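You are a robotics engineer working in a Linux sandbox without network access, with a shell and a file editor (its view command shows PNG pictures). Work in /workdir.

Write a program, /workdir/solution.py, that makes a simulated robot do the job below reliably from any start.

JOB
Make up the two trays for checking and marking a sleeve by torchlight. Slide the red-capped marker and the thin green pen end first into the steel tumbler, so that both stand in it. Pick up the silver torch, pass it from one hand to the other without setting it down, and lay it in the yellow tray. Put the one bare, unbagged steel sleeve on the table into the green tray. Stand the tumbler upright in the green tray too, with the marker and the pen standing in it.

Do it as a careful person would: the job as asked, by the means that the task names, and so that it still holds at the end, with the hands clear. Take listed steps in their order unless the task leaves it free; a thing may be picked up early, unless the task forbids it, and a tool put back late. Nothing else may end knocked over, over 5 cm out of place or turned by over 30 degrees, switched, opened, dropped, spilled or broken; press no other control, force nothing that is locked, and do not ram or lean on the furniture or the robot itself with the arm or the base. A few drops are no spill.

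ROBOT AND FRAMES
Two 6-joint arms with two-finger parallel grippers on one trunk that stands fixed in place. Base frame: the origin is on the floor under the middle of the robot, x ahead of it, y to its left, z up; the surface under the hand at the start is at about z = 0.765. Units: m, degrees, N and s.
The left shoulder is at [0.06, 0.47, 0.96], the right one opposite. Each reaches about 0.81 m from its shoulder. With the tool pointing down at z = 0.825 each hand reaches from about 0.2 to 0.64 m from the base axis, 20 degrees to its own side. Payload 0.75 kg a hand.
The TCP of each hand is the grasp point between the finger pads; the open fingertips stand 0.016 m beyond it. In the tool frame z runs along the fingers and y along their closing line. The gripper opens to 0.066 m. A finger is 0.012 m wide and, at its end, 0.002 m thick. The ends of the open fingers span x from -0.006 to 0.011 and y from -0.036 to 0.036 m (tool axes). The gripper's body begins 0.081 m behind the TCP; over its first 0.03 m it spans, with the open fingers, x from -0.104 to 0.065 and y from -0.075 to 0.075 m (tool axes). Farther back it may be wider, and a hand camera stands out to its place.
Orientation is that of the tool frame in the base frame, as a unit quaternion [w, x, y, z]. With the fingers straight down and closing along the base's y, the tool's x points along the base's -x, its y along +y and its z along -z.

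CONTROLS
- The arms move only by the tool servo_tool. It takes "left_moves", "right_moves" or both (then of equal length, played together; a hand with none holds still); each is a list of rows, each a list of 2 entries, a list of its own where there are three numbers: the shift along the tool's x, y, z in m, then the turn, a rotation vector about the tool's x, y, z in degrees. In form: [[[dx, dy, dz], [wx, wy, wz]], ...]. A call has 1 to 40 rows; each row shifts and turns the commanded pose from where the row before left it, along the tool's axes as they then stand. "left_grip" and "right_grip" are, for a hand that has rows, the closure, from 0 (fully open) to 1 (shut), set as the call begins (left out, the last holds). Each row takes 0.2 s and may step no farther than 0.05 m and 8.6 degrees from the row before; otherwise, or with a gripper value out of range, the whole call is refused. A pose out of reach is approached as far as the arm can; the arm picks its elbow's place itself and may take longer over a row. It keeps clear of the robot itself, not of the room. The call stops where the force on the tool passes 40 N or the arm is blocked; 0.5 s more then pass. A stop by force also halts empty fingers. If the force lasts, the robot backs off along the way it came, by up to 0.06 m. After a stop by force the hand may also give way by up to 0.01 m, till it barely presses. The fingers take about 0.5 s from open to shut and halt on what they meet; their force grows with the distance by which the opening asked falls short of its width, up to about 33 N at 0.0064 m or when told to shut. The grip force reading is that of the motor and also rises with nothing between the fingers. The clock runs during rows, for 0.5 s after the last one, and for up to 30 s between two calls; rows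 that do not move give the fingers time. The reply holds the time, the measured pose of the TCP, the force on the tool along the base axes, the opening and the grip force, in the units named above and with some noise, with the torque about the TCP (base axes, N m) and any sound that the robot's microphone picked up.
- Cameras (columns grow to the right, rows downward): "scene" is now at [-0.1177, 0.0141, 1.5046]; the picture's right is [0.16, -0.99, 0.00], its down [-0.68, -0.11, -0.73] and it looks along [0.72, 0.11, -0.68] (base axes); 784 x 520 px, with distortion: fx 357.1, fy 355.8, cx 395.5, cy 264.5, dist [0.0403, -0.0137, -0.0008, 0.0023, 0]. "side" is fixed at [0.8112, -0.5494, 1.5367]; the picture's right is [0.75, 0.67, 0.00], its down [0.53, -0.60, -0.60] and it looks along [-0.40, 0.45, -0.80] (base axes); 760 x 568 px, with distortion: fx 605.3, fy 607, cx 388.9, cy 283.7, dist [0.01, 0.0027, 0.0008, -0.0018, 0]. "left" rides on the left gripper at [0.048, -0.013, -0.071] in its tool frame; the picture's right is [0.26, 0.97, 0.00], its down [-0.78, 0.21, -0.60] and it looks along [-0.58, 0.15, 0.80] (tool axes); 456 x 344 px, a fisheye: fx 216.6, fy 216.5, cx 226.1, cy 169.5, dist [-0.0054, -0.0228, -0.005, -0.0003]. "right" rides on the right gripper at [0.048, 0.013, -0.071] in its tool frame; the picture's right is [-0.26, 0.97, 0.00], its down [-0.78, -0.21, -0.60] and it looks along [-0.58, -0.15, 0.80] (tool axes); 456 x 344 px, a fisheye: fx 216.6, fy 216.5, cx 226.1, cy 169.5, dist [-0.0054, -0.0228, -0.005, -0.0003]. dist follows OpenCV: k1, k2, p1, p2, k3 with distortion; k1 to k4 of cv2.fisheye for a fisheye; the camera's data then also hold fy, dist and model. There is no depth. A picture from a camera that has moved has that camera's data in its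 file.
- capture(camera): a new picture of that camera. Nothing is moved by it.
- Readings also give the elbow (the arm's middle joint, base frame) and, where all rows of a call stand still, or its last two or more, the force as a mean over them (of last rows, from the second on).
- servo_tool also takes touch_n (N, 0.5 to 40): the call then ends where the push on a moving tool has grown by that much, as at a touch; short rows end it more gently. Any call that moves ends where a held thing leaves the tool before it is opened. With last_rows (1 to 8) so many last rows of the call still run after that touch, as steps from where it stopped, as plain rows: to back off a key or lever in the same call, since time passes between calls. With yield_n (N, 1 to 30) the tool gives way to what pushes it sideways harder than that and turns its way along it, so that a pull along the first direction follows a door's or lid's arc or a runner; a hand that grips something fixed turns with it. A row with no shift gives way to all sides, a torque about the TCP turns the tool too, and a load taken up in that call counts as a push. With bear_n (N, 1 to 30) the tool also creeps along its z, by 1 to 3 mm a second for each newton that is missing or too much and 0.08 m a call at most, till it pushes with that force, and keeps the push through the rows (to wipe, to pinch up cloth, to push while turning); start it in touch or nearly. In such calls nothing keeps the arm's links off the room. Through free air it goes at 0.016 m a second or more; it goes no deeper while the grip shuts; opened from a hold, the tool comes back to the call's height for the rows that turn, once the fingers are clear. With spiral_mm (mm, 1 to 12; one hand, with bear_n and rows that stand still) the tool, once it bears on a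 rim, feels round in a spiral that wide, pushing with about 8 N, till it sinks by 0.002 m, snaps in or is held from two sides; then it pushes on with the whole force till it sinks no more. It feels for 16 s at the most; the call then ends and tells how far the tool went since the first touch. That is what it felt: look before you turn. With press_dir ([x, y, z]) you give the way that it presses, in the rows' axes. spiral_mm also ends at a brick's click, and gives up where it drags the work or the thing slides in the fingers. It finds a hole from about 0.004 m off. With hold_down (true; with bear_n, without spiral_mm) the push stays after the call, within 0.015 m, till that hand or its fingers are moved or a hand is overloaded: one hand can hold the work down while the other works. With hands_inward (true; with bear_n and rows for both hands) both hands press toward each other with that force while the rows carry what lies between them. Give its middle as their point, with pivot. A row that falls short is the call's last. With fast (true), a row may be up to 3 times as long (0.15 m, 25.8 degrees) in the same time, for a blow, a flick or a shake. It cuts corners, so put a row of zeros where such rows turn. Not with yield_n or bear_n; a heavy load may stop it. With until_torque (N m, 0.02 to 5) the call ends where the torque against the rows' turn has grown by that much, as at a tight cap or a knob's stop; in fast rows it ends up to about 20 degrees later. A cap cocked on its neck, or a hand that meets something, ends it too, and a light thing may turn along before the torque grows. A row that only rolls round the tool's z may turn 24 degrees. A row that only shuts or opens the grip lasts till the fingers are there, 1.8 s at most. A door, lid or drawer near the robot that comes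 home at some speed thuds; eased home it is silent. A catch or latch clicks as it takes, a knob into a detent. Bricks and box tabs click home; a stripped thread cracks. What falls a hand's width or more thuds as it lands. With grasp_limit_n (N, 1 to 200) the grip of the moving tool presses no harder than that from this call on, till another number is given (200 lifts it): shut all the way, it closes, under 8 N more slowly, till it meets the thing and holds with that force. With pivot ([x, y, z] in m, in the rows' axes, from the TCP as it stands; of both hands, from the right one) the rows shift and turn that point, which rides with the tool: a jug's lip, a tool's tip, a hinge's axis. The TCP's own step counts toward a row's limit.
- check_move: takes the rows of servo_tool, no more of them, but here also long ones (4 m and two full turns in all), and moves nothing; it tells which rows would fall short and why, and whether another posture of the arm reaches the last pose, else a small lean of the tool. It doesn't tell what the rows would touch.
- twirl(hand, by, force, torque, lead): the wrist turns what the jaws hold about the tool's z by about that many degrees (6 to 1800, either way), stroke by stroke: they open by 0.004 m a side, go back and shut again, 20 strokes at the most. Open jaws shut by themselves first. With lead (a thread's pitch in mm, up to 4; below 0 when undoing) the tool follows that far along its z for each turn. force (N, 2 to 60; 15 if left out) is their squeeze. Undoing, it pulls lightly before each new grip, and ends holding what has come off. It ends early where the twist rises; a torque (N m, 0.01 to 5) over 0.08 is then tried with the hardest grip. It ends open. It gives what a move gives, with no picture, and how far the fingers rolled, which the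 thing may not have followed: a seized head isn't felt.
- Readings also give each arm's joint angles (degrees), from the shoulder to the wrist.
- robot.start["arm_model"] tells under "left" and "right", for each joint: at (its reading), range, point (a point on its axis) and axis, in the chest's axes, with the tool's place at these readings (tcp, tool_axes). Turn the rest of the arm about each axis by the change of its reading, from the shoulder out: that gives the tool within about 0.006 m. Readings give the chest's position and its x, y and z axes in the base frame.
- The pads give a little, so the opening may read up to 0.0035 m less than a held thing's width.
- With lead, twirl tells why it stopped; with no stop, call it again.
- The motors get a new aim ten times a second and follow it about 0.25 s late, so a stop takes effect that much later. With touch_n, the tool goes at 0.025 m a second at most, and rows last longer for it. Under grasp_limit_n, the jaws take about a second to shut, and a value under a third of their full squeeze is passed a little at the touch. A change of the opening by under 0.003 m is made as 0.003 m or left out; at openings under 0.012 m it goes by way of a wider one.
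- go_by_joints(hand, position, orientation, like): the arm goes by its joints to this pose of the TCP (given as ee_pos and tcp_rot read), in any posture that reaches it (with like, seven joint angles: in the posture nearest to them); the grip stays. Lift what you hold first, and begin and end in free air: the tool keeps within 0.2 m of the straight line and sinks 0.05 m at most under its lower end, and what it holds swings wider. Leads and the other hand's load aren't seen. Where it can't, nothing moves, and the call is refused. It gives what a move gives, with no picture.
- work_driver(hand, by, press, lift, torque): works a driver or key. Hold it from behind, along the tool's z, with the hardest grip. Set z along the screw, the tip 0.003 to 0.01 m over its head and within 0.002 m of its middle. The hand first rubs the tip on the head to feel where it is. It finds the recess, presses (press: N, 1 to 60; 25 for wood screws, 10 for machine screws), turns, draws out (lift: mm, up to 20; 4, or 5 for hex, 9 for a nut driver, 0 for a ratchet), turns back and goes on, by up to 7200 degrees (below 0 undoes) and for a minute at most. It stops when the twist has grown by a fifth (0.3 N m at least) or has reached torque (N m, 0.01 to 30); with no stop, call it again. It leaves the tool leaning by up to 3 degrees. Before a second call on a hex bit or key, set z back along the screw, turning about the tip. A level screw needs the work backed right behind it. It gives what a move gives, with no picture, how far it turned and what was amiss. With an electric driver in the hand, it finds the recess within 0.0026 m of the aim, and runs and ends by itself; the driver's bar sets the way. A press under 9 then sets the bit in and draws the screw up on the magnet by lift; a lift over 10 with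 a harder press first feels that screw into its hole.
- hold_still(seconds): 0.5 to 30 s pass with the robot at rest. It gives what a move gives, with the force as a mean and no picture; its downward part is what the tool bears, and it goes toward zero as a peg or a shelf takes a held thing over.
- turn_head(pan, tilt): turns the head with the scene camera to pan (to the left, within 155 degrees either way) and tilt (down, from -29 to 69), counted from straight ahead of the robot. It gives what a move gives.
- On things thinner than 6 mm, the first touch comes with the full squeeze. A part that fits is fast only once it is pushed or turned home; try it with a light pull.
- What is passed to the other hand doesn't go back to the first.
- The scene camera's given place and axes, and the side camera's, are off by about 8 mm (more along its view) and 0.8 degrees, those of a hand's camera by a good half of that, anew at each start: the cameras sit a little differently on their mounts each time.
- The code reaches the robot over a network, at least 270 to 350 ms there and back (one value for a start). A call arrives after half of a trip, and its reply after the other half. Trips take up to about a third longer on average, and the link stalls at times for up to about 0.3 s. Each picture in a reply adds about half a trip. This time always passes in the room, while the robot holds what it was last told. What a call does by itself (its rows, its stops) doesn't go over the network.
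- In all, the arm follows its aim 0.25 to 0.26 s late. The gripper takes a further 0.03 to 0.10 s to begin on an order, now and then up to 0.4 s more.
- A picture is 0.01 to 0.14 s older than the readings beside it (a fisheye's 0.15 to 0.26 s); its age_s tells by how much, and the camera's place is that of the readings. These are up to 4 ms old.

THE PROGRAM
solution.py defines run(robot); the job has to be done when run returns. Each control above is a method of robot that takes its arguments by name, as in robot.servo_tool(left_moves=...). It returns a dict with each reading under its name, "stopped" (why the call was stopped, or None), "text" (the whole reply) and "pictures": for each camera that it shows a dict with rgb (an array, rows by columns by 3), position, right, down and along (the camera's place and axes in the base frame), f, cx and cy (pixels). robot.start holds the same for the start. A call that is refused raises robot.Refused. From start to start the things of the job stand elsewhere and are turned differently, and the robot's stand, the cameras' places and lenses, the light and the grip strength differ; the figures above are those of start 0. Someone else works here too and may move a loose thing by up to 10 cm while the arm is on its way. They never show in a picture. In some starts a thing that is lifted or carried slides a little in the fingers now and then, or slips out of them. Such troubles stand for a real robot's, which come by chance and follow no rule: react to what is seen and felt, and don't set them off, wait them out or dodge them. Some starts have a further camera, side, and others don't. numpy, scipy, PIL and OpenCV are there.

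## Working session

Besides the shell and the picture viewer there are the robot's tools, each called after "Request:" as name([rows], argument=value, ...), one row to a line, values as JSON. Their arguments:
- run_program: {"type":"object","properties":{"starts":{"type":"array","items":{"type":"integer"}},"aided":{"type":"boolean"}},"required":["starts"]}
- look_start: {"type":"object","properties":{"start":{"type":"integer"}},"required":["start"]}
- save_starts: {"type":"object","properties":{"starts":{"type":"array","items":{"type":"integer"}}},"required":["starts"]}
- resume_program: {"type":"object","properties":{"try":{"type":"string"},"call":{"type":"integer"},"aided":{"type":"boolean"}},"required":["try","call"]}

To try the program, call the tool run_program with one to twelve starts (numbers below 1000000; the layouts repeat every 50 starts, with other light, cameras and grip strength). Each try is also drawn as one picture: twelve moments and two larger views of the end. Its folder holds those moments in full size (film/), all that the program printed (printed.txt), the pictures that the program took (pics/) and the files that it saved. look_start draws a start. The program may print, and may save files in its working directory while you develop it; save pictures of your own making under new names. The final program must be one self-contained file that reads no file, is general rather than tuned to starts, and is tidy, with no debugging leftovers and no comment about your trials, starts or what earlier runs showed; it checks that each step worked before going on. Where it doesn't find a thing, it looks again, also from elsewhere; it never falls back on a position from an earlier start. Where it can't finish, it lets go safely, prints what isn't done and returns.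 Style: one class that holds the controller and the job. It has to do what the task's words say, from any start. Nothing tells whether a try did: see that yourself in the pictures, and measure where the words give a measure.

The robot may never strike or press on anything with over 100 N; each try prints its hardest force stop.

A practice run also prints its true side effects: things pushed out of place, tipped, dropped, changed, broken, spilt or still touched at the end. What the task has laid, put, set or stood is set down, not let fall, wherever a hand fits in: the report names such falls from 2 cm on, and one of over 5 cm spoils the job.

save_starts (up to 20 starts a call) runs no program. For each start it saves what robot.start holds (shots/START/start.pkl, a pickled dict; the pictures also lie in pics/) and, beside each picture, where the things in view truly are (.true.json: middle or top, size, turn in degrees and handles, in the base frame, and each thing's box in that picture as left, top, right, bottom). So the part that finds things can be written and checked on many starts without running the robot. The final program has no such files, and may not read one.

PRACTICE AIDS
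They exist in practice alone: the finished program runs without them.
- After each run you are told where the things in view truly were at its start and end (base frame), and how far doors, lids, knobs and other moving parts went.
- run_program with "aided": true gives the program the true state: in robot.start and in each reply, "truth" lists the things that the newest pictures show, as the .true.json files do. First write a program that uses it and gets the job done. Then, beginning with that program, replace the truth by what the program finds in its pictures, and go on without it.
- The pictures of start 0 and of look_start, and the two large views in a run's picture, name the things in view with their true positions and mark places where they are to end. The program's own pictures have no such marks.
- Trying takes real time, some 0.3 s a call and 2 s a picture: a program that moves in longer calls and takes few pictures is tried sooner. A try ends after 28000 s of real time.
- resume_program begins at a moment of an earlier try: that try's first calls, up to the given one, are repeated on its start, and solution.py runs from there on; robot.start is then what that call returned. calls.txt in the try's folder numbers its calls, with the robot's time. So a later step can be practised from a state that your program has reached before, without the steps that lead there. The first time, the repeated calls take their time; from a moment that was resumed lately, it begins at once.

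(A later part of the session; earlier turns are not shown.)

```bash
cd /workdir && sed -n 1,480p src/e_job.py
```

```text
# --------------------------------------------------------------------- job

GOALS = {"marker": "tumbler", "pen": "tumbler", "torch": "yellow tray", "sleeve": "green tray", "tumbler": "green tray"}
MIDDLE, ANYWHERE, OTHER_HAND = "middle of the table", "nearest free place", "other hand"
STEPS_A_THING = 20
PARKED = {hand: pose(SHOULDER[hand] + (0.22, 0, 0.10), DOWN) for hand in HANDS}
HEAD_VIEWS = ((0, 48), (-25, 52), (25, 52))
WORK_X, WORK_Y, STORE_X = (0.27, 0.76), (-0.8, 0.8), 0.67
PLATFORM_X, PLATFORM_Z = 0.18, 0.84
# Standard deviations of twists: the error of the head's camera; that of a hand at its usual place,
# which comes from offsets of the joints; the rest of it, which wanders with the posture.
HEAD_ERROR = np.r_[0.008, 0.008, 0.008, [1.0 * DEG] * 3]
HAND_ERROR = np.r_[0.0022, 0.0022, 0.0022, [2.8 * DEG] * 3]
HAND_DRIFT = np.r_[0.003, 0.003, 0.003, [0.7 * DEG] * 3]
MOUNT_ERROR = np.r_[0.0045, 0.0035, 0.0045, [0.4 * DEG] * 3]
MODEL_ERROR = np.r_[0.001, 0.001, 0.001, [1.2 * DEG] * 3]


class Setback(Exception):
    """A move or a step did not work; it may on another go."""


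class Job:
    """The controller of both arms, what it knows of the table, and the steps of the job."""

    def __init__(self, robot):
        self.robot, self.reading = robot, robot.start
        self.lag = {hand: (LAG_RISING + LAG_FALLING) / 2 for hand in HANDS}
        self.mount, self.last_posture = {}, {hand: self.posture(hand) for hand in HANDS}
        # The filter's state: the head's error twist, each arm's joint offsets and error twist,
        # and each thing's x, y and yaw.
        doubts = {"scene": np.diag(HEAD_ERROR), **dict.fromkeys(SHAPES, np.eye(3))}
        for hand in HANDS:
            usual = sway(hand, joints(hand, pose(SHOULDER[hand] + (0.43, 0, -0.01), DOWN)))
            doubts[hand] = block_diag(np.linalg.solve(usual, np.diag(HAND_ERROR)), np.diag(HAND_DRIFT))
        ends = np.cumsum([len(doubt) for doubt in doubts.values()])
        self.part = {name: np.arange(end - len(doubts[name]), end) for name, end in zip(doubts, ends)}
        self.state = np.zeros(ends[-1])
        self.cov = block_diag(*(doubt @ doubt.T for doubt in doubts.values()))
        self.resting = set()    # things whose place on the table or in a tray is known
        self.held = {}          # thing: its hand, its pose in the tool's frame, the opening that frees it, its goals
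        self.standing = {}      # pen: its pose in the tumbler's frame
        self.evidence = {name: np.zeros(len(STANCES[name])) for name in PENS}
        self.blocked = {name: [] for name in GOALS}    # places on a thing where the fingers caught more than it
        self.missed = {name: [] for name in SHAPES}    # places where a close look did not find a thing
        self.relayed, self.checked = set(), set()      # things set down half way; things seen at their goal
        self.tipped, self.torch_taker = False, None

    # ------------------------------------------------------- what is where

    def read_pose(self, hand):
        w, *xyz = self.reading[f"{hand}_tcp_rot"]
        return pose(self.reading[f"{hand}_ee_pos"], Rotation.from_quat([*xyz, w]).as_matrix())

    def posture(self, hand):
        return joints(hand, self.read_pose(hand))

    def reached(self, hand, angles):
        """Where the tool truly is when the joints read these angles, as far as the errors are known."""
        offsets, twist = self.state[self.part[hand]].reshape(2, 6)
        return twisted(forward(hand, angles + offsets), twist)

    def angles(self, hand, poses):
        """The readings of the joints at which the tool truly has these poses."""
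        offsets, twist = self.state[self.part[hand]].reshape(2, 6)
        return joints(hand, twisted(poses, -twist)) - offsets

    def tool(self, hand):
        return self.reached(hand, self.posture(hand))

    def opening(self, hand):
        return self.reading[f"{hand}_grip_width"]

    def load(self, hand):
        return next((name for name, hold in self.held.items() if hold.hand == hand), None)

    def is_tipped(self, name):
        return name == "tumbler" and self.tipped

    def form(self, name):
        return TIPPED_TUMBLER if self.is_tipped(name) else SHAPES[name]

    def known(self):
        placed = {*self.resting, *self.held}
        return [name for name in SHAPES if name in placed or name in self.standing and "tumbler" in placed]

    def tray_under(self, point):
        return next((tray for tray in TRAYS if tray in self.resting
                     and (abs(carry(inverse(self.pose_of(tray)), point[None])[0, :2]) < TRAY_FOOT).all()), None)

    def pose_of(self, name):
        if name in self.held:
            return self.tool(self.held[name].hand) @ self.held[name].pose
        if name in self.standing:
            return self.pose_of("tumbler") @ self.standing[name]
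        x, y, yaw = self.state[self.part[name]]
        raised = name not in TRAYS and self.tray_under(vec(x, y, TABLE)) is not None
        return resting(self.form(name), x, y, yaw, TABLE + TRAY_FLOOR * raised)

    def skin(self, name):
        """Points on a thing and on all that stands in it, in its own frame."""
        contents = [carry(at, SHAPES[pen].skin) for pen, at in self.standing.items() if name == "tumbler"]
        return np.vstack([SHAPES[name].skin, *contents])

    def note_resting(self, name, at, doubt):
        """Start a thing's place afresh, within doubt metres of that pose."""
        if name == "tumbler":
            self.tipped = bool(at[2, 2] < 0.5)
            self.standing = {} if self.tipped else self.standing
        part, heading = self.part[name], at[:2, 2 if self.form(name).period == 360 else 0]
        self.state[part] = *at[:2, 3], np.arctan2(heading[1], heading[0])
        self.cov[part], self.cov[:, part] = 0, 0
        self.cov[part, part] = np.array([doubt, doubt, 10 * doubt]) ** 2
        self.resting.add(name)

    def note_dropped(self, hand):
        """What the hand held has slipped out: it is expected under where it was."""
        name = self.load(hand)
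        if name:
            self.note_resting(name, self.pose_of(name), 0.005)
            del self.held[name]
            self.stir()

    def is_in(self, name, goal):
        """Whether all of a thing that is lower than the rim of that tray or tumbler is inside it."""
        skin = carry(inverse(self.pose_of(goal)) @ self.pose_of(name), SHAPES[name].skin)
        low = skin[skin[:, 2] < SHAPES[goal].walls[-1, 0] - 0.01, :2]
        return bool(np.all(abs(low) < np.add(TRAY_RIM, 0.003) if goal in TRAYS else np.hypot(*low.T) < 0.042))

    def is_done(self, name):
        goal = GOALS[name]
        if name in PENS:
            return name in self.standing
        if self.is_tipped(name) or not ({name, goal} <= self.resting and self.is_in(name, goal)):
            return False
        if name == "sleeve":
            leaves_room = abs((inverse(self.pose_of(goal)) @ self.pose_of(name))[0, 3]) > 0.02
            return leaves_room or self.is_done("tumbler")
        return name != "torch" or self.torch_taker is not None

    # ------------------------------------------------------------- looking

    def calibrate(self, hand):
        """Find how the hand's camera sits on its mount from where it sees the open fingers."""
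        view = analyse(self.robot.start["pictures"][hand])
        view.pose = inverse(self.read_pose(hand)) @ view.pose
        fingers = fit(view, OPEN_FINGERS, np.eye(4), np.diag(MOUNT_ERROR))
        self.mount[hand] = inverse(fingers.pose) @ view.pose if fingers.score > 0.6 else view.pose

    def drift(self, hand):
        """Forget as much of a hand's error twist as its arm has moved."""
        posture, part = self.posture(hand), self.part[hand][6:]
        kept = np.exp(-0.005 - np.linalg.norm((posture - self.last_posture[hand]) * (1, 1, 1, 0.5, 0.5, 0.3)) / 3)
        self.state[part] *= kept
        self.cov[part] *= kept
        self.cov[:, part] *= kept
        self.cov[part, part] += (1 - kept ** 2) * HAND_DRIFT ** 2
        self.last_posture[hand] = posture

    def aim(self, view):
        """Give the view its camera's pose, as far as the errors are known."""
        if view.camera in HANDS:
            view.pose = self.tool(view.camera) @ self.mount[view.camera]
        else:
            view.pose = twisted(camera_pose(view.lens), self.state[self.part["scene"]])

    def link(self, view, carrier, point):
        """The twist of a point that rides with the head or a hand, for each change of the filter's state."""
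        link, part = np.zeros((6, len(self.state))), self.part[carrier]
        link[:, part[-6:]] = np.eye(6)
        if carrier in HANDS:
            link[:, part[:6]] = sway(carrier, self.posture(carrier) + self.state[part[:6]])
        origin = self.tool(carrier) if carrier in HANDS else view.pose
        link[:3] += np.cross(link[3:].T, point - origin[:3, 3]).T
        return link

    def uncover(self, view, name):
        """Mark the part of the view in which neither hands nor nearer things hide this thing.
        For the green pen, the green tray is left out too."""
        def away(thing):
            return np.linalg.norm(carry(self.pose_of(thing), SHAPES[thing].skin).mean(0) - view.pose[:3, 3])

        placed = [*self.resting, *self.held]
        view.free = view.clear.copy()
        for thing in placed:
            if thing not in (name, *TRAYS) and (name not in placed or away(thing) < away(name) + 0.1 * (name in TRAYS)):
                hide(view, carry(self.pose_of(thing), self.skin(thing) if thing in self.held else SHAPES[thing].skin))
        if name == "pen" and name not in self.held and "green tray" in placed:
            hide(view, carry(self.pose_of("green tray"), SHAPES["green tray"].skin))

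    def take_view(self, camera):
        view = analyse(self.robot.capture(camera=camera)["pictures"][camera])
        view.camera = camera
        for hand in HANDS:
            self.drift(hand)
        self.aim(view)
        for hand in HANDS:
            for side, sections in itertools.product((-1, 1), (np.s_[:32], np.s_[28:])):
                hide(view, carry(self.tool(hand), finger_points(side, self.opening(hand))[sections]))
            if hand != camera:
                hide(view, carry(self.tool(hand), HAND_BODY))
        view.clear = view.free
        return view

    def sight(self, view, name, leeway=1.0, least=0.5):
        """Fit a thing near its known place, at rest or in the other hand, and let the filter learn from it."""
        at, form, hold = self.pose_of(name), self.form(name), self.held.get(name)
        link = -self.link(view, view.camera, at[:3, 3])
        if hold:
            link += self.link(view, hold.hand, at[:3, 3])
        else:
            link[[0, 1, 5], self.part[name]] = 1
        depth = 0.012 * (at[:3, 3] - view.pose[:3, 3])
        doubt = link @ self.cov @ link.T + np.diag(((2.5 if hold else 1) * MODEL_ERROR) ** 2)
        doubt[:3, :3] += np.outer(depth, depth)
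        found = fit(view, form, at, leeway * np.linalg.cholesky(doubt).T, 0.25 if hold else least)
        if found.score < form.sure or found.strain > 4.5:
            return False
        gain = self.cov @ link.T @ np.linalg.inv(np.eye(6) + found.info @ doubt)
        self.state += gain @ found.pull
        self.cov -= gain @ found.info @ link @ self.cov
        self.cov = (self.cov + self.cov.T) / 2
        self.aim(view)
        return True

    def best_fit(self, view, name, form):
        """The best sure fit of a shape on the table, as far as the view shows it well, or only around the
        thing's known place; or None. Sleeves beyond STORE_X are stock."""
        step = 0.008 + 0.004 * (name in TRAYS)
        x, y = grid(np.arange(WORK_X[0], STORE_X if name == "sleeve" else WORK_X[1], step), np.arange(*WORK_Y, step))
        points = vec(x, y, TABLE + 0.012)
        near = np.linalg.norm(points - view.pose[:3, 3], axis=1) < (0.42 if view.camera in HANDS else 1.3)
        if name in self.resting:
            near &= np.linalg.norm((points - self.pose_of(name)[:3, 3])[:, :2], axis=1) < 0.13
        near &= promising(view, form, points)
        yaws = np.arange(0, form.period, 12) * DEG if form.period else self.state[self.part[name][2:]]
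        place, yaw = grid(np.flatnonzero(near), yaws)
        fits = search(view, form, resting(form, x[place], y[place], yaw), step) if near.any() else []
        for found, missed in itertools.product(fits, self.missed[name]):
            found.score -= 0.08 * (np.linalg.norm(found.pose[:3, 3] - missed) < 0.035)
        fits = [found for found in fits if found.share > 0.55 and found.score > form.sure]
        return max(fits, key=lambda found: found.score, default=None)

    def discover(self, view, name):
        """Search the view for a thing. The tumbler counts as tipped only if that fits clearly better."""
        self.uncover(view, name)
        found = self.best_fit(view, name, SHAPES[name] if name == "tumbler" and self.standing else SHAPES[name].sought)
        if name == "tumbler" and (found is None or found.score < 0.55):
            lying = self.best_fit(view, name, TIPPED_TUMBLER.sought)
            if lying and (found is None or lying.score > found.score + 0.12):
                found = lying
        if found is None:
            return False
        self.standing.pop(name, None)
        self.note_resting(name, found.pose, 0.02)
        return self.sight(view, name, 0.1)

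    def sight_held(self, view, name):
        """Fit a thing in the fingers. It may have slid or swung there; if by much, that has to show clearly."""
        form, hold, tool = self.form(name), self.held[name], self.tool(view.camera)
        at, least = tool @ hold.seat, max(0.9 * self.share(view, name), 0.25)
        fits = []
        for sizes in hold.grasps.play:
            spread = np.kron(np.eye(2), tool[:3, :3].T) * np.reshape(sizes, (6, 1))
            spread[:, :3] += np.cross(spread[:, 3:], at[:3, 3] - tool[:3, 3])
            fits.append(fit(view, form, at, spread, least))
        near, far = (found.score * (found.strain < 4.5) for found in fits)
        if far > max(near, form.sure) + 0.1:
            hold.pose = hold.seat = inverse(tool) @ fits[1].pose
        elif near > form.sure:
            hold.pose = inverse(tool) @ fits[0].pose
        return max(near, far - 0.1) > form.sure

    def sight_standing(self, view, name):
        """Weigh the stances of a pen in the tumbler, by what shows above the rim and through the mouth.
        Gives whether the pen shows there."""
        tumbler = self.pose_of("tumbler")
        points, places, votes = stripe_votes(view, name, tumbler @ STANCES[name])
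        points, eye = carry(inverse(tumbler), points), carry(inverse(tumbler), view.pose[None, :3, 3])[0]
        part = (TUMBLER_HEIGHT - points[..., 2:]) / np.maximum(eye[2] - points[..., 2:], 1e-3)
        shown = (part[..., 0] < 0) | (np.linalg.norm((points + part * (eye - points))[..., :2], axis=-1) < 0.033)
        view.free = view.clear.copy()
        if name == "pen" and "marker" in self.standing:
            hide(view, carry(self.pose_of("marker"), SHAPES["marker"].skin), 1)
        score = (votes * shown * sample(view.free, places)).sum(1)
        stands = score.max() > STANDS[name] * (0.6 if name in self.standing else 1)
        if stands or name in self.standing:
            self.evidence[name] = np.maximum(self.evidence[name] - self.evidence[name].max(), -2.5) + score
            upturned = STANCES[name][:, 2, 2] * self.standing.get(name, 0 * DOWN)[2, 2] < 0
            self.standing[name] = STANCES[name][(self.evidence[name] - 4 * upturned).argmax()]
        self.last=score
        return stands

    def stir(self):
        """The pens in the tumbler may have been moved: earlier views count for little."""
        self.evidence = {name: 0.3 * evidence for name, evidence in self.evidence.items()}

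    def look(self, camera, *wanted):
        """Take a picture and better the places of all that it shows. Gives the names of what is seen."""
        view, seen, missing = self.take_view(camera), set(), []
        for name, hold in self.held.items():
            self.uncover(view, name)
            if self.sight_held(view, name) if hold.hand == camera else name in wanted and self.sight(view, name):
                seen.add(name)
        for name in SHAPES:
            if name in self.resting:
                if name in wanted:
                    self.cov[self.part[name], self.part[name]] += np.array([0.003, 0.003, 0.03]) ** 2
                self.uncover(view, name)
                share = self.share(view, name)
                if share > 0.35 and self.sight(view, name):
                    seen.add(name)
                elif share > 0.8 or name in wanted:
                    missing.append(name)
            elif name in wanted and name not in (*self.held, *PENS):
                missing.append(name)
        seen.update([name for name in missing if self.discover(view, name)])
        for name in PENS:
            if name not in (*self.resting, *self.held):
                stands = "tumbler" in seen and not self.tipped and self.sight_standing(view, name)
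                if name in wanted and self.discover(view, name) or stands:
                    seen.add(name)
        return seen

    def share(self, view, name):
        at = self.pose_of(name)
        if view.camera in HANDS and np.linalg.norm(at[:3, 3] - view.pose[:3, 3]) > 0.42:
            return 0
        return agreement(view, self.form(name), at[None])[1][0]

    def is_gone(self, hand, name):
        """Whether a thing of which the hand's camera should see a fair part is missing from its place."""
        view = self.take_view(hand)
        self.uncover(view, name)
        return self.share(view, name) > 0.25 and not self.sight(view, name, least=0.25)

    def inspect(self, hand, name, near, *also):
        """Look at a thing from a pose that differs from near no more than a good view needs, and
        from a second one if it or the things also wanted do not show. Gives the names of what is seen."""
        steps = np.arange(-3, 4) * 0.04
        x, y, z, pitch = grid(steps, steps, steps[1:-1], DEG * np.array([-20, 0, 20, 40]))
        poses = shifted(near, vec(x, y, z)) @ pose(0 * UP, about_y(pitch))
        lens, load = self.robot.start["pictures"][hand], self.load(hand)
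        blank = Record(lens=lens, pose=self.mount[hand], free=lens_mask(lens))
        for side in (-1, 1):
            hide(blank, finger_points(side, self.opening(hand)), 8)
        if load:
            hide(blank, carry(self.held[load].pose, self.skin(load)), 8)
        points = carry(inverse(poses @ self.mount[hand]) @ self.pose_of(name), self.skin(name))
        hidden = 1 - sample(blank.free, pixels(lens, points)).mean(1)
        far = np.maximum(np.linalg.norm(points.mean(1), axis=1) - 0.27, 0)
        arm = joint_cost(self.angles(hand, poses))
        costs = 8 * np.sqrt(x * x + y * y + z * z) + 1.2 * abs(pitch) + 10 * far + 0.3 * arm + IMPOSSIBLE * (arm > IMPOSSIBLE)
        costs += 2 * hidden + 10 * np.maximum(hidden - 0.4, 0) + 15 * np.maximum(z, 0) if load and name in TRAYS else 6 * hidden
        seen = set()
        for _ in range(2):
            best, _ = cheapest(costs, lambda some: self.passing_cost(hand, poses[some]), 40)
            if best is None or {name, *also} <= seen:
                break
            self.travel(hand, poses[best])
            seen |= self.look(hand, name, *also)
            costs += 4 * (np.linalg.norm((poses - poses[best])[:, :3, 3], axis=1) < 0.09)
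        return seen

    def overlook(self, name):
        """Look down on the place of a thing with the nearer hand. Gives the names of what is seen."""
        place = self.pose_of(name)[:3, 3]
        hand = "left" if place[1] > 0 else "right"
        x, y, _ = place - SHOULDER[hand]
        axes = about_z(np.arctan2(y, x))
        self.park(other(hand))
        near = pose(SHOULDER[hand] + axes @ (min(np.hypot(x, y) - 0.06, 0.46), 0, 0), axes @ DOWN)
        return self.inspect(hand, "tumbler" if name in self.standing else name, near, name)

    def look_round(self, names, pan, tilt):
        """Look with the head, past the parked hands. Gives the names of what is seen."""
        for hand in HANDS:
            self.park(hand)
        if np.abs(np.subtract(self.reading["head pan, tilt"], (pan, tilt))).max() > 1:
            self.reading = self.robot.turn_head(pan=pan, tilt=tilt)
            self.cov[self.part["scene"], self.part["scene"]] += (HEAD_ERROR / 2) ** 2
        return self.look("scene", *names)

    def locate(self, *names):
        """See where these things are: with the head; with a hand where they were; then all over
        the table with the head and the hands. Gives the set of those that are not found."""
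        lost = set(names) - self.look_round(names, *HEAD_VIEWS[0])
        for name in self.known():
            if name in lost:
                lost -= self.overlook(name)
        self.resting -= lost
        for pan, tilt in HEAD_VIEWS:
            if lost:
                lost -= self.look_round(lost, pan, tilt)
        for hand, swing in itertools.product(HANDS, (55, 25, -5)):
            if lost:
                self.park(other(hand))
                axes = about_z(swing * DEG * (1 if hand == "right" else -1))
                self.travel(hand, pose(SHOULDER[hand] + axes @ (0.38, 0, 0.05), axes @ DOWN))
                lost -= self.look(hand, *lost)
        return lost

    # -------------------------------------------------------------- moving

    def room(self, hand, points, skip):
        """The least distance from each set of points to the other hand and to the things not skipped."""
        room = np.full(points.shape[:-1], 0.05)
        low, high = points.reshape(-1, 3).min(0) - 0.16, points.reshape(-1, 3).max(0) + 0.16
        for name in self.known():
            at = self.pose_of(name)
            if name not in skip and not (name in self.standing and "tumbler" in skip) \
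                    and (low < at[:3, 3]).all() and (at[:3, 3] < high).all():
                room = np.minimum(room, distance(name, at, points) + 0.004 * (name in self.standing))
        partner = self.tool(other(hand))
        if (low - 0.1 < partner[:3, 3]).all() and (partner[:3, 3] < high + 0.1).all():
            tree = cKDTree(carry(partner, hand_points(self.opening(other(hand)))))
            room = np.minimum(room, tree.query(points, distance_upper_bound=0.06)[0] - 0.005)
        return room.min(-1)

    def hand_room(self, hand, poses, gap, skip=()):
        """The room around the hand at these poses; its fingertips may touch the table."""
        local = hand_points(gap)
        points = carry(poses, local)
        height = points[..., 2] - TABLE + np.maximum(0.013 - 0.6 * (TIP_Z - local[..., 2]), 0)
        platform = np.maximum(points[..., 0] - PLATFORM_X, points[..., 2] - PLATFORM_Z)
        return np.minimum(self.room(hand, points, skip), np.minimum(height, platform).min(-1))

    def passing_cost(self, hand, poses):
        """The cost of bringing the hand, as it is and with its load, through these poses.
        Wherever pens might lean out of the tumbler is better avoided too."""
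        name, points = self.load(hand), carry(poses, hand_points(self.opening(hand)))
        room = self.hand_room(hand, poses, self.opening(hand), [name])
        if name:
            load = carry(poses @ self.held[name].pose, self.skin(name))
            room = np.minimum.reduce([room, self.room(hand, load, [name]), load[..., 2].min(-1) - TABLE])
            points = np.concatenate([points, load], -2)
        cost = pinch_cost(room, 0.03)
        if self.standing and "tumbler" in self.resting:
            x, y, z = np.moveaxis(points - self.pose_of("tumbler")[:3, 3], -1, 0)
            cost = cost + 2 * np.clip(1 - np.maximum(np.hypot(x, y) - 0.052, z - 0.14).min(-1) / 0.015, 0, 1)
        return cost

    def reach_cost(self, hand, stations):
        """The cost for the arm of passing each row of tool poses in turn."""
        angles = self.angles(hand, stations)
        return joint_cost(angles).max(-1) + 2 * (np.diff(angles, axis=-2)[..., 3:] ** 2).sum((-1, -2))

    def command(self, hand, aims, gap=None):
        """Send the rows that lead the commanded pose through these joint angles."""
        rows = np.stack(row_steps(forward(hand, aims)), 1).round(6).tolist()
        grip = {} if gap is None else {f"{hand}_grip": float(np.clip(1 - gap / WIDEST, 0, 1))}
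        for first in range(0, len(rows), 40):
            try:
                self.reading = self.robot.servo_tool(**{f"{hand}_moves": rows[first:first + 40]}, **grip)
            except self.robot.Refused as refusal:
                raise Setback(f"a move of the {hand} hand was refused: {refusal}") from refusal
            if self.reading["stopped"]:
                self.lag[hand] = (LAG_RISING + LAG_FALLING) / 2
                if "left the tool" in self.reading["stopped"]:
                    self.note_dropped(hand)
                raise Setback(f"the {hand} hand was {self.reading['stopped']}")

    def set_grip(self, hand, gap):
        self.command(hand, np.tile(self.posture(hand), (2, 1)), gap)

    def follow(self, hand, via, pace, gap=None):
        """Move through these joint angles, easing in and out, by pace metres a row at most.
        Each joint's command leads it by its lag. Gives the last command."""
        path = between(np.vstack([self.posture(hand), via]), np.linspace(0, 1, 300))
        aims = [path[0] - self.lag[hand]]
        for angles, step in zip(path[1:], np.diff(path, axis=0)):
            settled = np.where(step > 0, LAG_RISING, LAG_FALLING)
            self.lag[hand] = settled + (self.lag[hand] - settled) * np.exp(-abs(step) / (0.06 * DEG))
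            aims.append(angles - self.lag[hand])
        shifts, turns = row_steps(forward(hand, np.array(aims)))
        rows = np.maximum(np.linalg.norm(shifts, axis=1) / pace, np.linalg.norm(turns, axis=1) / 7.5)
        marks = np.r_[0, np.cumsum(rows)]
        eased = marks[-1] * (1 - np.cos(np.linspace(0, np.pi, int(marks[-1] * np.pi / 2) + 3))) / 2
```

```bash
cd /workdir && sed -n 481,930p src/e_job.py
```

```text
        self.command(hand, between(np.array(aims), eased, marks), gap)
        return aims[-1]

    def slide(self, hand, goal, pace=0.015, gap=None):
        """Move the tool to a pose along a straight line."""
        start = self.tool(hand)
        twist = np.r_[goal[:3, 3] - start[:3, 3], turn_of(goal[:3, :3] @ start[:3, :3].T)]
        via = self.angles(hand, twisted(start, np.linspace(0, 1, 11)[:, None] * twist))
        if np.abs(np.diff(via, axis=0)).max() > 25 * DEG:
            raise Setback(f"the {hand} wrist cannot follow the line")
        return self.follow(hand, via[1:], pace, gap)

    def press(self, hand, goal, way, beyond, pace):
        """Slide to a pose and that far beyond it along the way, then take the push off again.
        Gives how far short of the pose the tool has stayed."""
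        aimed = self.slide(hand, shifted(goal, beyond * way), pace)
        short = (goal - self.tool(hand))[:3, 3] @ way
        if short + beyond > 0.003:
            self.command(hand, np.linspace(aimed, self.posture(hand) - self.lag[hand], 4))
        return short

    def travel(self, hand, goal, gap=None):
        """Move the tool to a pose through free air, rising no higher than it takes to keep clear."""
        ends = np.stack([self.tool(hand), goal])
        upward = UP + 0.3 * unit((SHOULDER[hand] - ends[:, :3, 3]) * (1, 1, 0))
        routes = []
        for top in (0, 0.86, 0.89, 0.92, 0.95, 0.98, 1.02, 1.06):
            raised = shifted(ends, np.maximum(top - ends[:, 2, 3], 0)[:, None] * upward)
            via = self.angles(hand, np.stack([ends[0], *raised, ends[1]]))
            path = between(via, np.r_[np.linspace(0, 1, 6), np.linspace(1, 2, 30), np.linspace(2, 3, 6)] / 3)
            poses = self.reached(hand, path)
            steps = np.linalg.norm(np.diff(poses[:, :3, 3], axis=0), axis=1) + 0.03 * abs(np.diff(path, axis=0)).max(1)
            cost = steps @ (1 + 4 * self.passing_cost(hand, poses[1:])) + 0.03 * joint_cost(via).sum()
            routes.append((cost, top, via))
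        self.follow(hand, min(routes)[2][1:], 0.03 if self.load(hand) else 0.04, gap)

    def park(self, hand):
        if not self.is_parked(hand):
            self.travel(hand, PARKED[hand])
        if not self.load(hand) and self.opening(hand) < WIDEST - 0.004:
            self.set_grip(hand, WIDEST)

    def is_parked(self, hand):
        return alike(self.tool(hand), PARKED[hand], 0.05, 30 * DEG)

    def draw_in(self, hand):
        """Park from the start, before the table is known: in towards the shoulder first, then round."""
        start, parked = self.posture(hand), joints(hand, PARKED[hand])
        self.follow(hand, [np.r_[start[0], parked[1:5], start[5]], parked], 0.04, WIDEST)

    # ------------------------------------------------------------ planning

    def targets_in_tumbler(self, name):
        """Poses in which a pen may be let go in the tumbler. It goes in where there is most room;
        the first leans outwards enough to sink against the rim, and so leaves room for the second."""
        tumbler = self.pose_of("tumbler")
        entries = np.vstack([0 * UP, *(radius * circle(16) for radius in (0.007, 0.014, 0.020))])
        ways = 0.4 * entries + 0.15 * UP
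        paths = carry(tumbler, 0.75 * entries[:, None] + np.linspace(0.33, 1, 12)[:, None] * ways[:, None])
        rooms = [distance(thing, self.pose_of(thing), paths).min(1) for thing in ("tumbler", *self.standing)]
        best = np.min(rooms, 0).argmax()
        leans = (4, 9, 14) if self.standing else (9, 12, 16)
        towards, lean, end = grid(np.arange(24) * 15 * DEG, DEG * np.array(leans), (-1, 1))
        foot, rise = 0.75 * entries[best], tumbler[:3, :3] @ ways[best]
        cost = 0.5 * (1 - np.cos(towards + self.state[self.part["tumbler"][2]]))
        if not self.standing:
            foot = vec(np.cos(towards), np.sin(towards), 0) * (0.019 - 0.093 * np.tan(lean))[:, None]
            rise, cost = 0.115 * UP, cost + 10 * (lean - lean.min())
        return Record(poses=tumbler @ in_tumbler(name, foot, towards, lean, end), cost=cost, rise=rise)

    def targets(self, name, goal):
        """Poses in which a thing may be set down at a goal, their costs, and the way up from them."""
        form, rise = SHAPES[name], 0.055 * UP
        if goal == "tumbler":
            return self.targets_in_tumbler(name)
        if goal == MIDDLE:
            x, y, yaw = grid(np.arange(0.38, 0.52, 0.025), np.arange(-6, 7) * 0.025, np.arange(12) * 30 * DEG)
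            poses = resting(form, x, y, yaw)
            points = carry(poses, form.skin)
            cost = 25 * (np.hypot(x - SHOULDER["left"][0], abs(y) + SHOULDER["left"][1]) - 0.56)
            for thing in self.resting - {name}:
                margin = 0.11 if thing == "tumbler" else 0.05
                cost += pinch_cost(distance(thing, self.pose_of(thing), points).min(1), margin)
            cost += IMPOSSIBLE * np.array([self.tray_under(at[:3, 3]) is not None for at in poses])
            best = np.argsort(cost)[:240]
            onward = self.onward_cost(name, poses[best]) if name in PENS and "tumbler" in self.resting else 0
            return Record(poses=poses[best], cost=cost[best] + onward, rise=rise)
        if goal == ANYWHERE:
            x, y, yaw = grid(np.arange(0.38, 0.64, 0.04), np.arange(-12, 13) * 0.04, np.arange(8) * 45 * DEG)
            poses = pose(vec(x, y, 0), about_z(yaw) @ DOWN) @ self.held[name].pose
            lowest = min(carry(poses[0], form.skin)[:, 2].min(), -TIP_Z)
            return Record(poses=shifted(poses, (TABLE - lowest) * UP), cost=0 * x, rise=rise)
        if name == "torch":
            aside, yaw, roll = grid((-0.02, -0.01, 0, 0.01, 0.02), (0, np.pi), np.arange(48) * 7.5 * DEG)
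            poses = resting(form, 0, aside, yaw, TRAY_FLOOR) @ pose(0 * UP, about_z(roll))
            return Record(poses=self.pose_of(goal) @ poses, cost=15 * abs(aside), rise=rise)
        side, shift, yaw = grid((-1, 1), (0, 0.009) if name == "tumbler" else (0,), np.arange(24) * 15 * DEG)
        along, cost = side * (0.042 + shift), 150 * shift
        if name == "sleeve":
            far_end = carry(self.pose_of(goal), vec(-along, 0, 0))
            reach = np.min([np.linalg.norm((far_end - at)[:, :2], axis=1) for at in SHOULDER.values()], 0)
            cost = 20 * np.maximum(reach - 0.55, 0)
        return Record(poses=self.pose_of(goal) @ resting(form, along, 0, yaw, TRAY_FLOOR), cost=cost, rise=rise)

    def onward_cost(self, name, poses):
        """The least cost for an arm of taking a thing from each of these poses to its goal."""
        grasps, targets = GRASPS[name], self.targets(name, GOALS[name])
        ends = poses[:, None] @ grasps.poses
        stations = np.stack([backed(ends, 0.07), ends], 2)
        costs = [grasps.cost + self.reach_cost(hand, stations) + self.put_costs(hand, name, targets, grasps.poses)[0].min(1)
                 for hand in HANDS]
        return np.minimum(np.min(costs, (0, 2)), 8)

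    def put_costs(self, hand, name, targets, grips):
        """The arm's cost for each grip (rows) at each target (columns), and the tool's poses there."""
        tools = targets.poses @ grips[:, None]
        costs = np.full(tools.shape[:2], IMPOSSIBLE)
        upright = tools[..., 2, 2] < (-0.7 if name == "torch" else 0)
        ends = tools[upright]
        costs[upright] = self.reach_cost(hand, np.stack([shifted(ends, targets.rise), ends, backed(ends, 0.07)], 1))
        return costs + targets.cost, tools

    def plan_put(self, hand, name, goal, grips, gaps, grip_costs):
        """The best way to set a thing down with one of these grips, or None."""
        targets = self.targets(name, goal)
        costs, tools = self.put_costs(hand, name, targets, grips)
        costs += grip_costs[:, None] + self.detour(hand, tools) * (self.load(hand) == name)

        def crowding(some):
            grip, target = np.unravel_index(some, costs.shape)
            ends, rises = tools[grip, target], np.outer((0, 0.2, 0.5, 1), targets.rise)
            stations = np.stack([shifted(ends, rises[1]), ends, backed(ends, 0.02), backed(ends, 0.05)], 1)
            load = carry(shifted(targets.poses[target][:, None], rises), SHAPES[name].skin)
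            return (pinch_cost(self.hand_room(hand, stations, gaps[grip][:, None], [name]).min(1), 0.012)
                    + pinch_cost(self.room(hand, load, [name]).min(1) + 0.002, 0.012))

        best, cost = cheapest(costs.ravel(), crowding)
        if best is None:
            return None
        grip, target = np.unravel_index(best, costs.shape)
        return Record(hand=hand, cost=cost, grip=grip, end=tools[grip, target], rise=targets.rise)

    def detour(self, hand, poses):
        """A small cost for being far from the arm's present posture, so that plans stay put."""
        return 0.25 * np.abs(self.angles(hand, poses) - self.posture(hand)).sum(-1)

    def plan_pick(self, hand, name, goal):
        """The best grasp of a thing from which the hand can also set it down at the goal, or None."""
        grasps = TAKE_OVER if name in self.held else RIGHTING if self.is_tipped(name) else GRASPS[name]
        grips = grasps.poses
        if name in self.held:
            facing = inverse(self.held[name].pose)[:2, 2]
            grips = pose(0 * UP, about_z(np.arctan2(facing[1], facing[0]))) @ grips
        ends = self.pose_of(name) @ grips
        stations = np.stack([backed(ends, by) for by in (0.07, 0.05, 0.03, 0.012, 0)] + [shifted(ends, 0.05 * UP)], 1)
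        costs = grasps.cost + self.reach_cost(hand, stations) + self.detour(hand, ends)
        for place in self.blocked[name]:
            costs += 3 * (np.linalg.norm(grips[:, :3, 3] - place, axis=1) < 0.025)
        some = np.flatnonzero(costs < IMPOSSIBLE)
        if len(some):
            costs[some] += pinch_cost(self.hand_room(hand, stations[some, :-1], grasps.gap[some, None]).min(1), 0.012)
        some = np.argsort(costs)[:min(120, (costs < IMPOSSIBLE).sum())]
        if not len(some):
            return None
        put = self.plan_put(hand, name, goal, grips[some], grasps.gap[some], costs[some]) \
            if goal != OTHER_HAND else Record(grip=0, cost=costs[some[0]])
        if put is None:
            return None
        best = some[put.grip]
        return Record(hand=hand, name=name, goal=goal, cost=put.cost, end=ends[best], grip=grips[best],
                      gap=grasps.gap[best], grasps=grasps)

    def plan_carry(self, name, goal, hands):
        """The best pick by any of these hands, or None."""
        plans = [self.plan_pick(hand, name, goal) for hand in hands]
        return min(filter(None, plans), key=lambda plan: plan.cost, default=None)

    def plan_step(self, name):
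        """The next pick for a thing: straight to its goal, or, if that is awkward, first to where
        both hands reach it. For a pen that lies there already, the tumbler is brought nearer."""
        goal, hands, carriers = GOALS[name], HANDS, HANDS
        if name == "torch" and self.torch_taker:
            hands = carriers = [self.torch_taker]
        elif name == "torch":
            goal, hands = OTHER_HAND, ["left" if self.pose_of(name)[1, 3] > self.pose_of(goal)[1, 3] else "right"]
        direct = None if self.is_tipped(name) else self.plan_carry(name, goal, hands)
        if direct and (direct.cost < AWKWARD or name in self.relayed):
            return direct
        if name in PENS and name in self.relayed and "tumbler" not in self.relayed:
            name = "tumbler"
        plan = self.plan_carry(name, MIDDLE, carriers)
        if direct and (plan is None or plan.cost > direct.cost):
            return direct
        if plan is None:
            raise Setback(f"neither hand can take the {name}")
        return plan

    def plan_pass(self, giver):
        """The tool's pose in which the giver best offers the torch: low, level and in the clear."""
        taker, hold = other(giver), self.held["torch"]
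        facing = inverse(hold.pose)[:2, 2]
        own_roll = pose(0 * UP, about_z(np.arctan2(facing[1], facing[0])))
        x, y, z, yaw, back, roll = grid((0.36, 0.40, 0.44, 0.48), np.arange(-3, 4) * 0.04, (0.84, 0.88, 0.92, 0.97),
                                        DEG * np.array([-25, 0, 25]), (0, np.pi), DEG * np.array([-65, -50, 50, 65]))
        poses = pose(vec(x, y, z), about_z(yaw + back) @ about_y(np.pi / 2) @ about_z(roll))
        offers = poses @ inverse(own_roll) @ inverse(hold.pose)
        costs = 12 * (z - 0.84) + self.reach_cost(giver, np.stack([offers, backed(offers, 0.07)], 1))
        some = np.flatnonzero(costs < IMPOSSIBLE)
        takes = poses[some, None] @ TAKE_OVER.poses
        later = self.put_costs(taker, "torch", self.targets("torch", GOALS["torch"]), TAKE_OVER.poses)[0].min(1)
        taking = self.reach_cost(taker, np.stack([backed(takes, 0.07), takes], 2)) + TAKE_OVER.cost + later
        taking[takes[..., 2, 2] > -0.2] = IMPOSSIBLE
        takes = takes[np.arange(len(some)), taking.argmin(1)]

        def crowding(few):
            stations = np.stack([takes[few], backed(takes[few], 0.07)], 1)
            return (pinch_cost(self.hand_room(taker, stations, WIDEST, ["torch"]).min(1), 0.03)
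                    + self.passing_cost(giver, offers[some[few]])
                    + pinch_cost(self.hand_room(giver, backed(offers[some[few]], 0.06), WIDEST, ["torch"]), 0.02))

        best, _ = cheapest(costs[some] + taking.min(1), crowding) if len(some) else (None, None)
        if best is None:
            raise Setback("there is no room to pass the torch")
        return offers[some[best]]

    # --------------------------------------------------------------- steps

    def approach(self, hand, name, goal):
        """Close in on a thing, looking and planning anew, till a close look leaves the grasp as planned."""
        plan = self.plan_pick(hand, name, goal)
        for stand_off in (0.15, 0.065, 0.065, 0.065, 0.065)[name in self.held:]:
            if plan and name not in self.inspect(hand, name, backed(plan.end, stand_off)):
                if name in self.resting:
                    self.missed[name].append(self.pose_of(name)[:3, 3])
                    self.resting.remove(name)
                raise Setback(f"the {name} is not where it was")
            earlier, plan = plan, self.plan_pick(hand, name, goal)
            if plan is None:
                raise Setback(f"the {hand} hand finds no grasp of the {name}")
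            if stand_off < 0.1 and alike(earlier.end, plan.end, 0.03, 25 * DEG):
                return plan
        raise Setback(f"the {hand} hand does not get settled before the {name}")

    def grasp(self, hand, name, goal):
        """Close the fingers of an empty hand on a thing that is to go to the goal."""
        plan = self.approach(hand, name, goal)
        if not alike(self.tool(hand), backed(plan.end, 0.06), 0.025, 25 * DEG):
            self.set_grip(hand, plan.gap)
            self.travel(hand, backed(plan.end, 0.07))
        self.slide(hand, backed(plan.end, 0.035), 0.02, plan.gap)
        if self.press(hand, plan.end, plan.end[:3, 2], 0.003 * (name in PENS), 0.01) > 0.008:
            raise Setback(f"the {hand} hand met something before the {name}")
        self.stir()
        self.set_grip(hand, 0)
        least, most = plan.grasps.widths
        if self.opening(hand) > most:
            self.blocked[name].append(plan.grip[:3, 3])
        if not least <= self.opening(hand) <= most:
            raise Setback(f"the {hand} hand closed to {self.opening(hand):.3f} m on the {name}")
        seat = inverse(plan.grip)
        self.held[name] = Record(hand=hand, grasps=plan.grasps, seat=seat, pose=seat, gap=plan.gap, goal=goal, tries=0)
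        self.resting.discard(name)
        self.checked.discard(name)

    def feels_load(self, hand):
        name = self.load(hand)
        return name and self.opening(hand) >= self.held[name].grasps.widths[0] and self.reading[f"{hand}_grasp_force"] > 5

    def check_hold(self, name):
        """Feel and look whether a thing is still in the fingers, and how it sits there."""
        hand = self.held[name].hand
        if not self.feels_load(hand):
            raise Setback(f"the {name} is no longer in the {hand} hand")
        self.look(hand)

    def lift(self, hand, height):
        """Raise the hand; a load makes the soft arm fall short at first."""
        goal = shifted(self.tool(hand), height * UP)
        for _ in range(3):
            if (goal - self.tool(hand))[2, 3] > 0.012:
                self.slide(hand, goal)

    def pick(self, plan):
        self.grasp(plan.hand, plan.name, plan.goal)
        self.lift(plan.hand, 0.05)
        self.check_hold(plan.name)

    def pass_torch(self):
        giver = self.held["torch"].hand
        self.travel(giver, self.plan_pass(giver))
        self.check_hold("torch")
        self.grasp(other(giver), "torch", GOALS["torch"])
        self.torch_taker = other(giver)
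        self.set_grip(giver, WIDEST)
        self.slide(giver, backed(self.tool(giver), 0.07))
        self.park(giver)
        self.check_hold("torch")

    def way_down(self, name, goal):
        """Poses of the tool from above the goal to where it lets go of its load. The torch only just fits
        its tray: one end goes in first and up to the wall, then the other is lowered."""
        hold = self.held[name]
        plan = self.plan_put(hold.hand, name, goal, inverse(hold.pose)[None], np.array([hold.gap]), np.zeros(1))
        if plan is None:
            raise Setback(f"the {hold.hand} hand finds no way to set the {name} down")
        if goal != "yellow tray":
            return shifted(plan.end, np.array([plan.rise, plan.rise - 0.012 * unit(plan.rise), 0 * UP]))
        torch, ways = plan.end @ hold.pose, []
        for along in np.outer((-1, 1), unit(torch[:3, 2] * (1, 1, 0))):
            low_end = pose(torch[:3, 3] + 0.08 * along, np.eye(3))
            tilted = low_end @ pose(0 * UP, turn(14 * DEG * np.cross(UP, along))) @ inverse(low_end) @ plan.end
            shifts = np.outer((-0.012, -0.012, 0.013, 0.008), along) + np.outer((0.055, 0.013, 0.011, 0), UP)
            ways.append(shifted(np.stack([tilted, tilted, tilted, plan.end]), shifts))
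        return min(ways, key=lambda way: self.reach_cost(hold.hand, way)
                   + pinch_cost(self.hand_room(hold.hand, way, hold.gap, [name]).min(), 0.012))

    def hover(self, name, goal):
        """Bring the held thing over a tray or the tumbler, looking on the way and once more from there.
        Gives the way down."""
        hand = self.held[name].hand
        way = self.way_down(name, goal)
        for looks_left in (2, 1, 0):
            expected = self.pose_of(goal)
            seen = self.inspect(hand, goal, way[0], name)
            if not {name, goal} <= seen or self.is_tipped(goal):
                raise Setback(f"the {hand} hand does not see the {name} and the {goal} as it expects")
            way, found = self.way_down(name, goal), self.pose_of(goal)
            if np.linalg.norm((found - expected)[:3, 3]) < 0.03 or not looks_left:
                self.travel(hand, way[0])
                if not self.is_gone(hand, goal):
                    break
        return self.pose_of(goal) @ inverse(found) @ way

    def put(self, name, goal):
        """Set the held thing down at the goal; let go only when it is down and inside."""
        hand = self.held[name].hand
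        if goal in SHAPES:
            way = self.hover(name, goal)
        else:
            way = self.way_down(name, goal)
            self.travel(hand, way[0])
        for station in way[1:-1]:
            self.slide(hand, station, 0.012)
        if self.press(hand, way[-1], -UP, 0.003 * (name not in PENS), 0.012) > 0.015:
            raise Setback(f"the {name} met something on its way down")
        if not self.feels_load(hand) or goal in SHAPES and not self.is_in(name, goal):
            raise Setback(f"the {name} has not come down where it should")
        self.release(name, goal)

    def release(self, name, goal):
        at, hold = self.pose_of(name), self.held.pop(name)
        self.stir()
        if goal == "tumbler":
            self.standing[name] = inverse(self.pose_of(goal)) @ at
            self.evidence[name] *= 0
        else:
            self.note_resting(name, at, 0.005)
        if goal == MIDDLE:
            self.relayed.add(name)
        self.set_grip(hold.hand, hold.gap)
        self.slide(hold.hand, backed(self.tool(hold.hand), 0.07))

    def carry_on(self, name):
        """Bring a held thing to where it is to go; if that fails twice, set it back on the table."""
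        hold = self.held[name]
        hold.tries += 1
        goal = hold.goal if hold.tries <= 2 else MIDDLE if hold.tries == 3 else ANYWHERE
        if hold.tries > 1:
            self.locate(*{goal} & {*SHAPES})
        if goal == OTHER_HAND:
            self.pass_torch()
        elif goal in SHAPES and goal not in self.resting:
            raise Setback(f"the {goal} is not found")
        else:
            self.put(name, goal)

    def advance(self, name):
        """Take the next step that brings a thing nearer to its goal, or see that it is there.
        Gives how many steps that counts for: a search in vain is not worth repeating often."""
        if self.held:
            self.carry_on(*self.held)
        elif self.tipped and "tumbler" in (name, GOALS[name]):
            if not self.locate("tumbler") and self.tipped:
                self.pick(self.plan_step("tumbler"))
        elif self.locate(name, GOALS[name]):
            return STEPS_A_THING // 2
        elif self.is_done(name):
            self.checked.add(name)
        else:
            self.pick(self.plan_step(name))
        return 1

    def recover(self, hand):
        """After a setback: lift what the hand still holds, or else ease the fingers and draw back."""
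        name = self.load(hand)
        if self.feels_load(hand):
            lowest = carry(self.pose_of(name), SHAPES[name].skin)[:, 2].min()
            self.lift(hand, TABLE + (0.15 if name in PENS else 0.05) - lowest)
            return
        self.note_dropped(hand)
        if not self.is_parked(hand):
            self.set_grip(hand, self.opening(hand) + 0.02 * (self.reading[f"{hand}_grasp_force"] > 5))
            self.slide(hand, backed(self.tool(hand), 0.05))

    def attempt(self, step, *arguments):
        """Gives what the step gives, or None after a setback."""
        try:
            return step(*arguments)
        except Setback as setback:
            print(f"Setback: {setback}.")
        for hand in HANDS:
            with contextlib.suppress(Setback):
                self.recover(hand)
        return None

    def undone(self):
        return [name for name in GOALS if name not in self.checked or not self.is_done(name)]

    def work(self, steps):
        """Always work at the first thing that is not seen done and has steps left; end with empty hands."""
        while names := [name for name in self.undone() if steps[name] > 0]:
            steps[names[0]] -= self.attempt(self.advance, names[0]) or 2
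        for _ in range(STEPS_A_THING):
            if self.held:
                self.attempt(self.carry_on, *self.held)

    def run(self):
        for hand in HANDS:
            self.calibrate(hand)
        for hand in HANDS:
            self.attempt(self.draw_in, hand)
        self.attempt(self.locate, *SHAPES)
        steps = dict.fromkeys(GOALS, STEPS_A_THING)
        self.work(steps)
        self.checked -= self.attempt(self.locate, *SHAPES) or set()
        self.work(steps)
        undone = self.undone()
        for hand in HANDS:
            self.attempt(self.park, hand)
        for name in undone:
            print(f"Not done: the {name} is not seen in the {GOALS[name]}.")
        if not undone:
            print("Done: both trays are made up.")


def run(robot):
    Job(robot).run()
```

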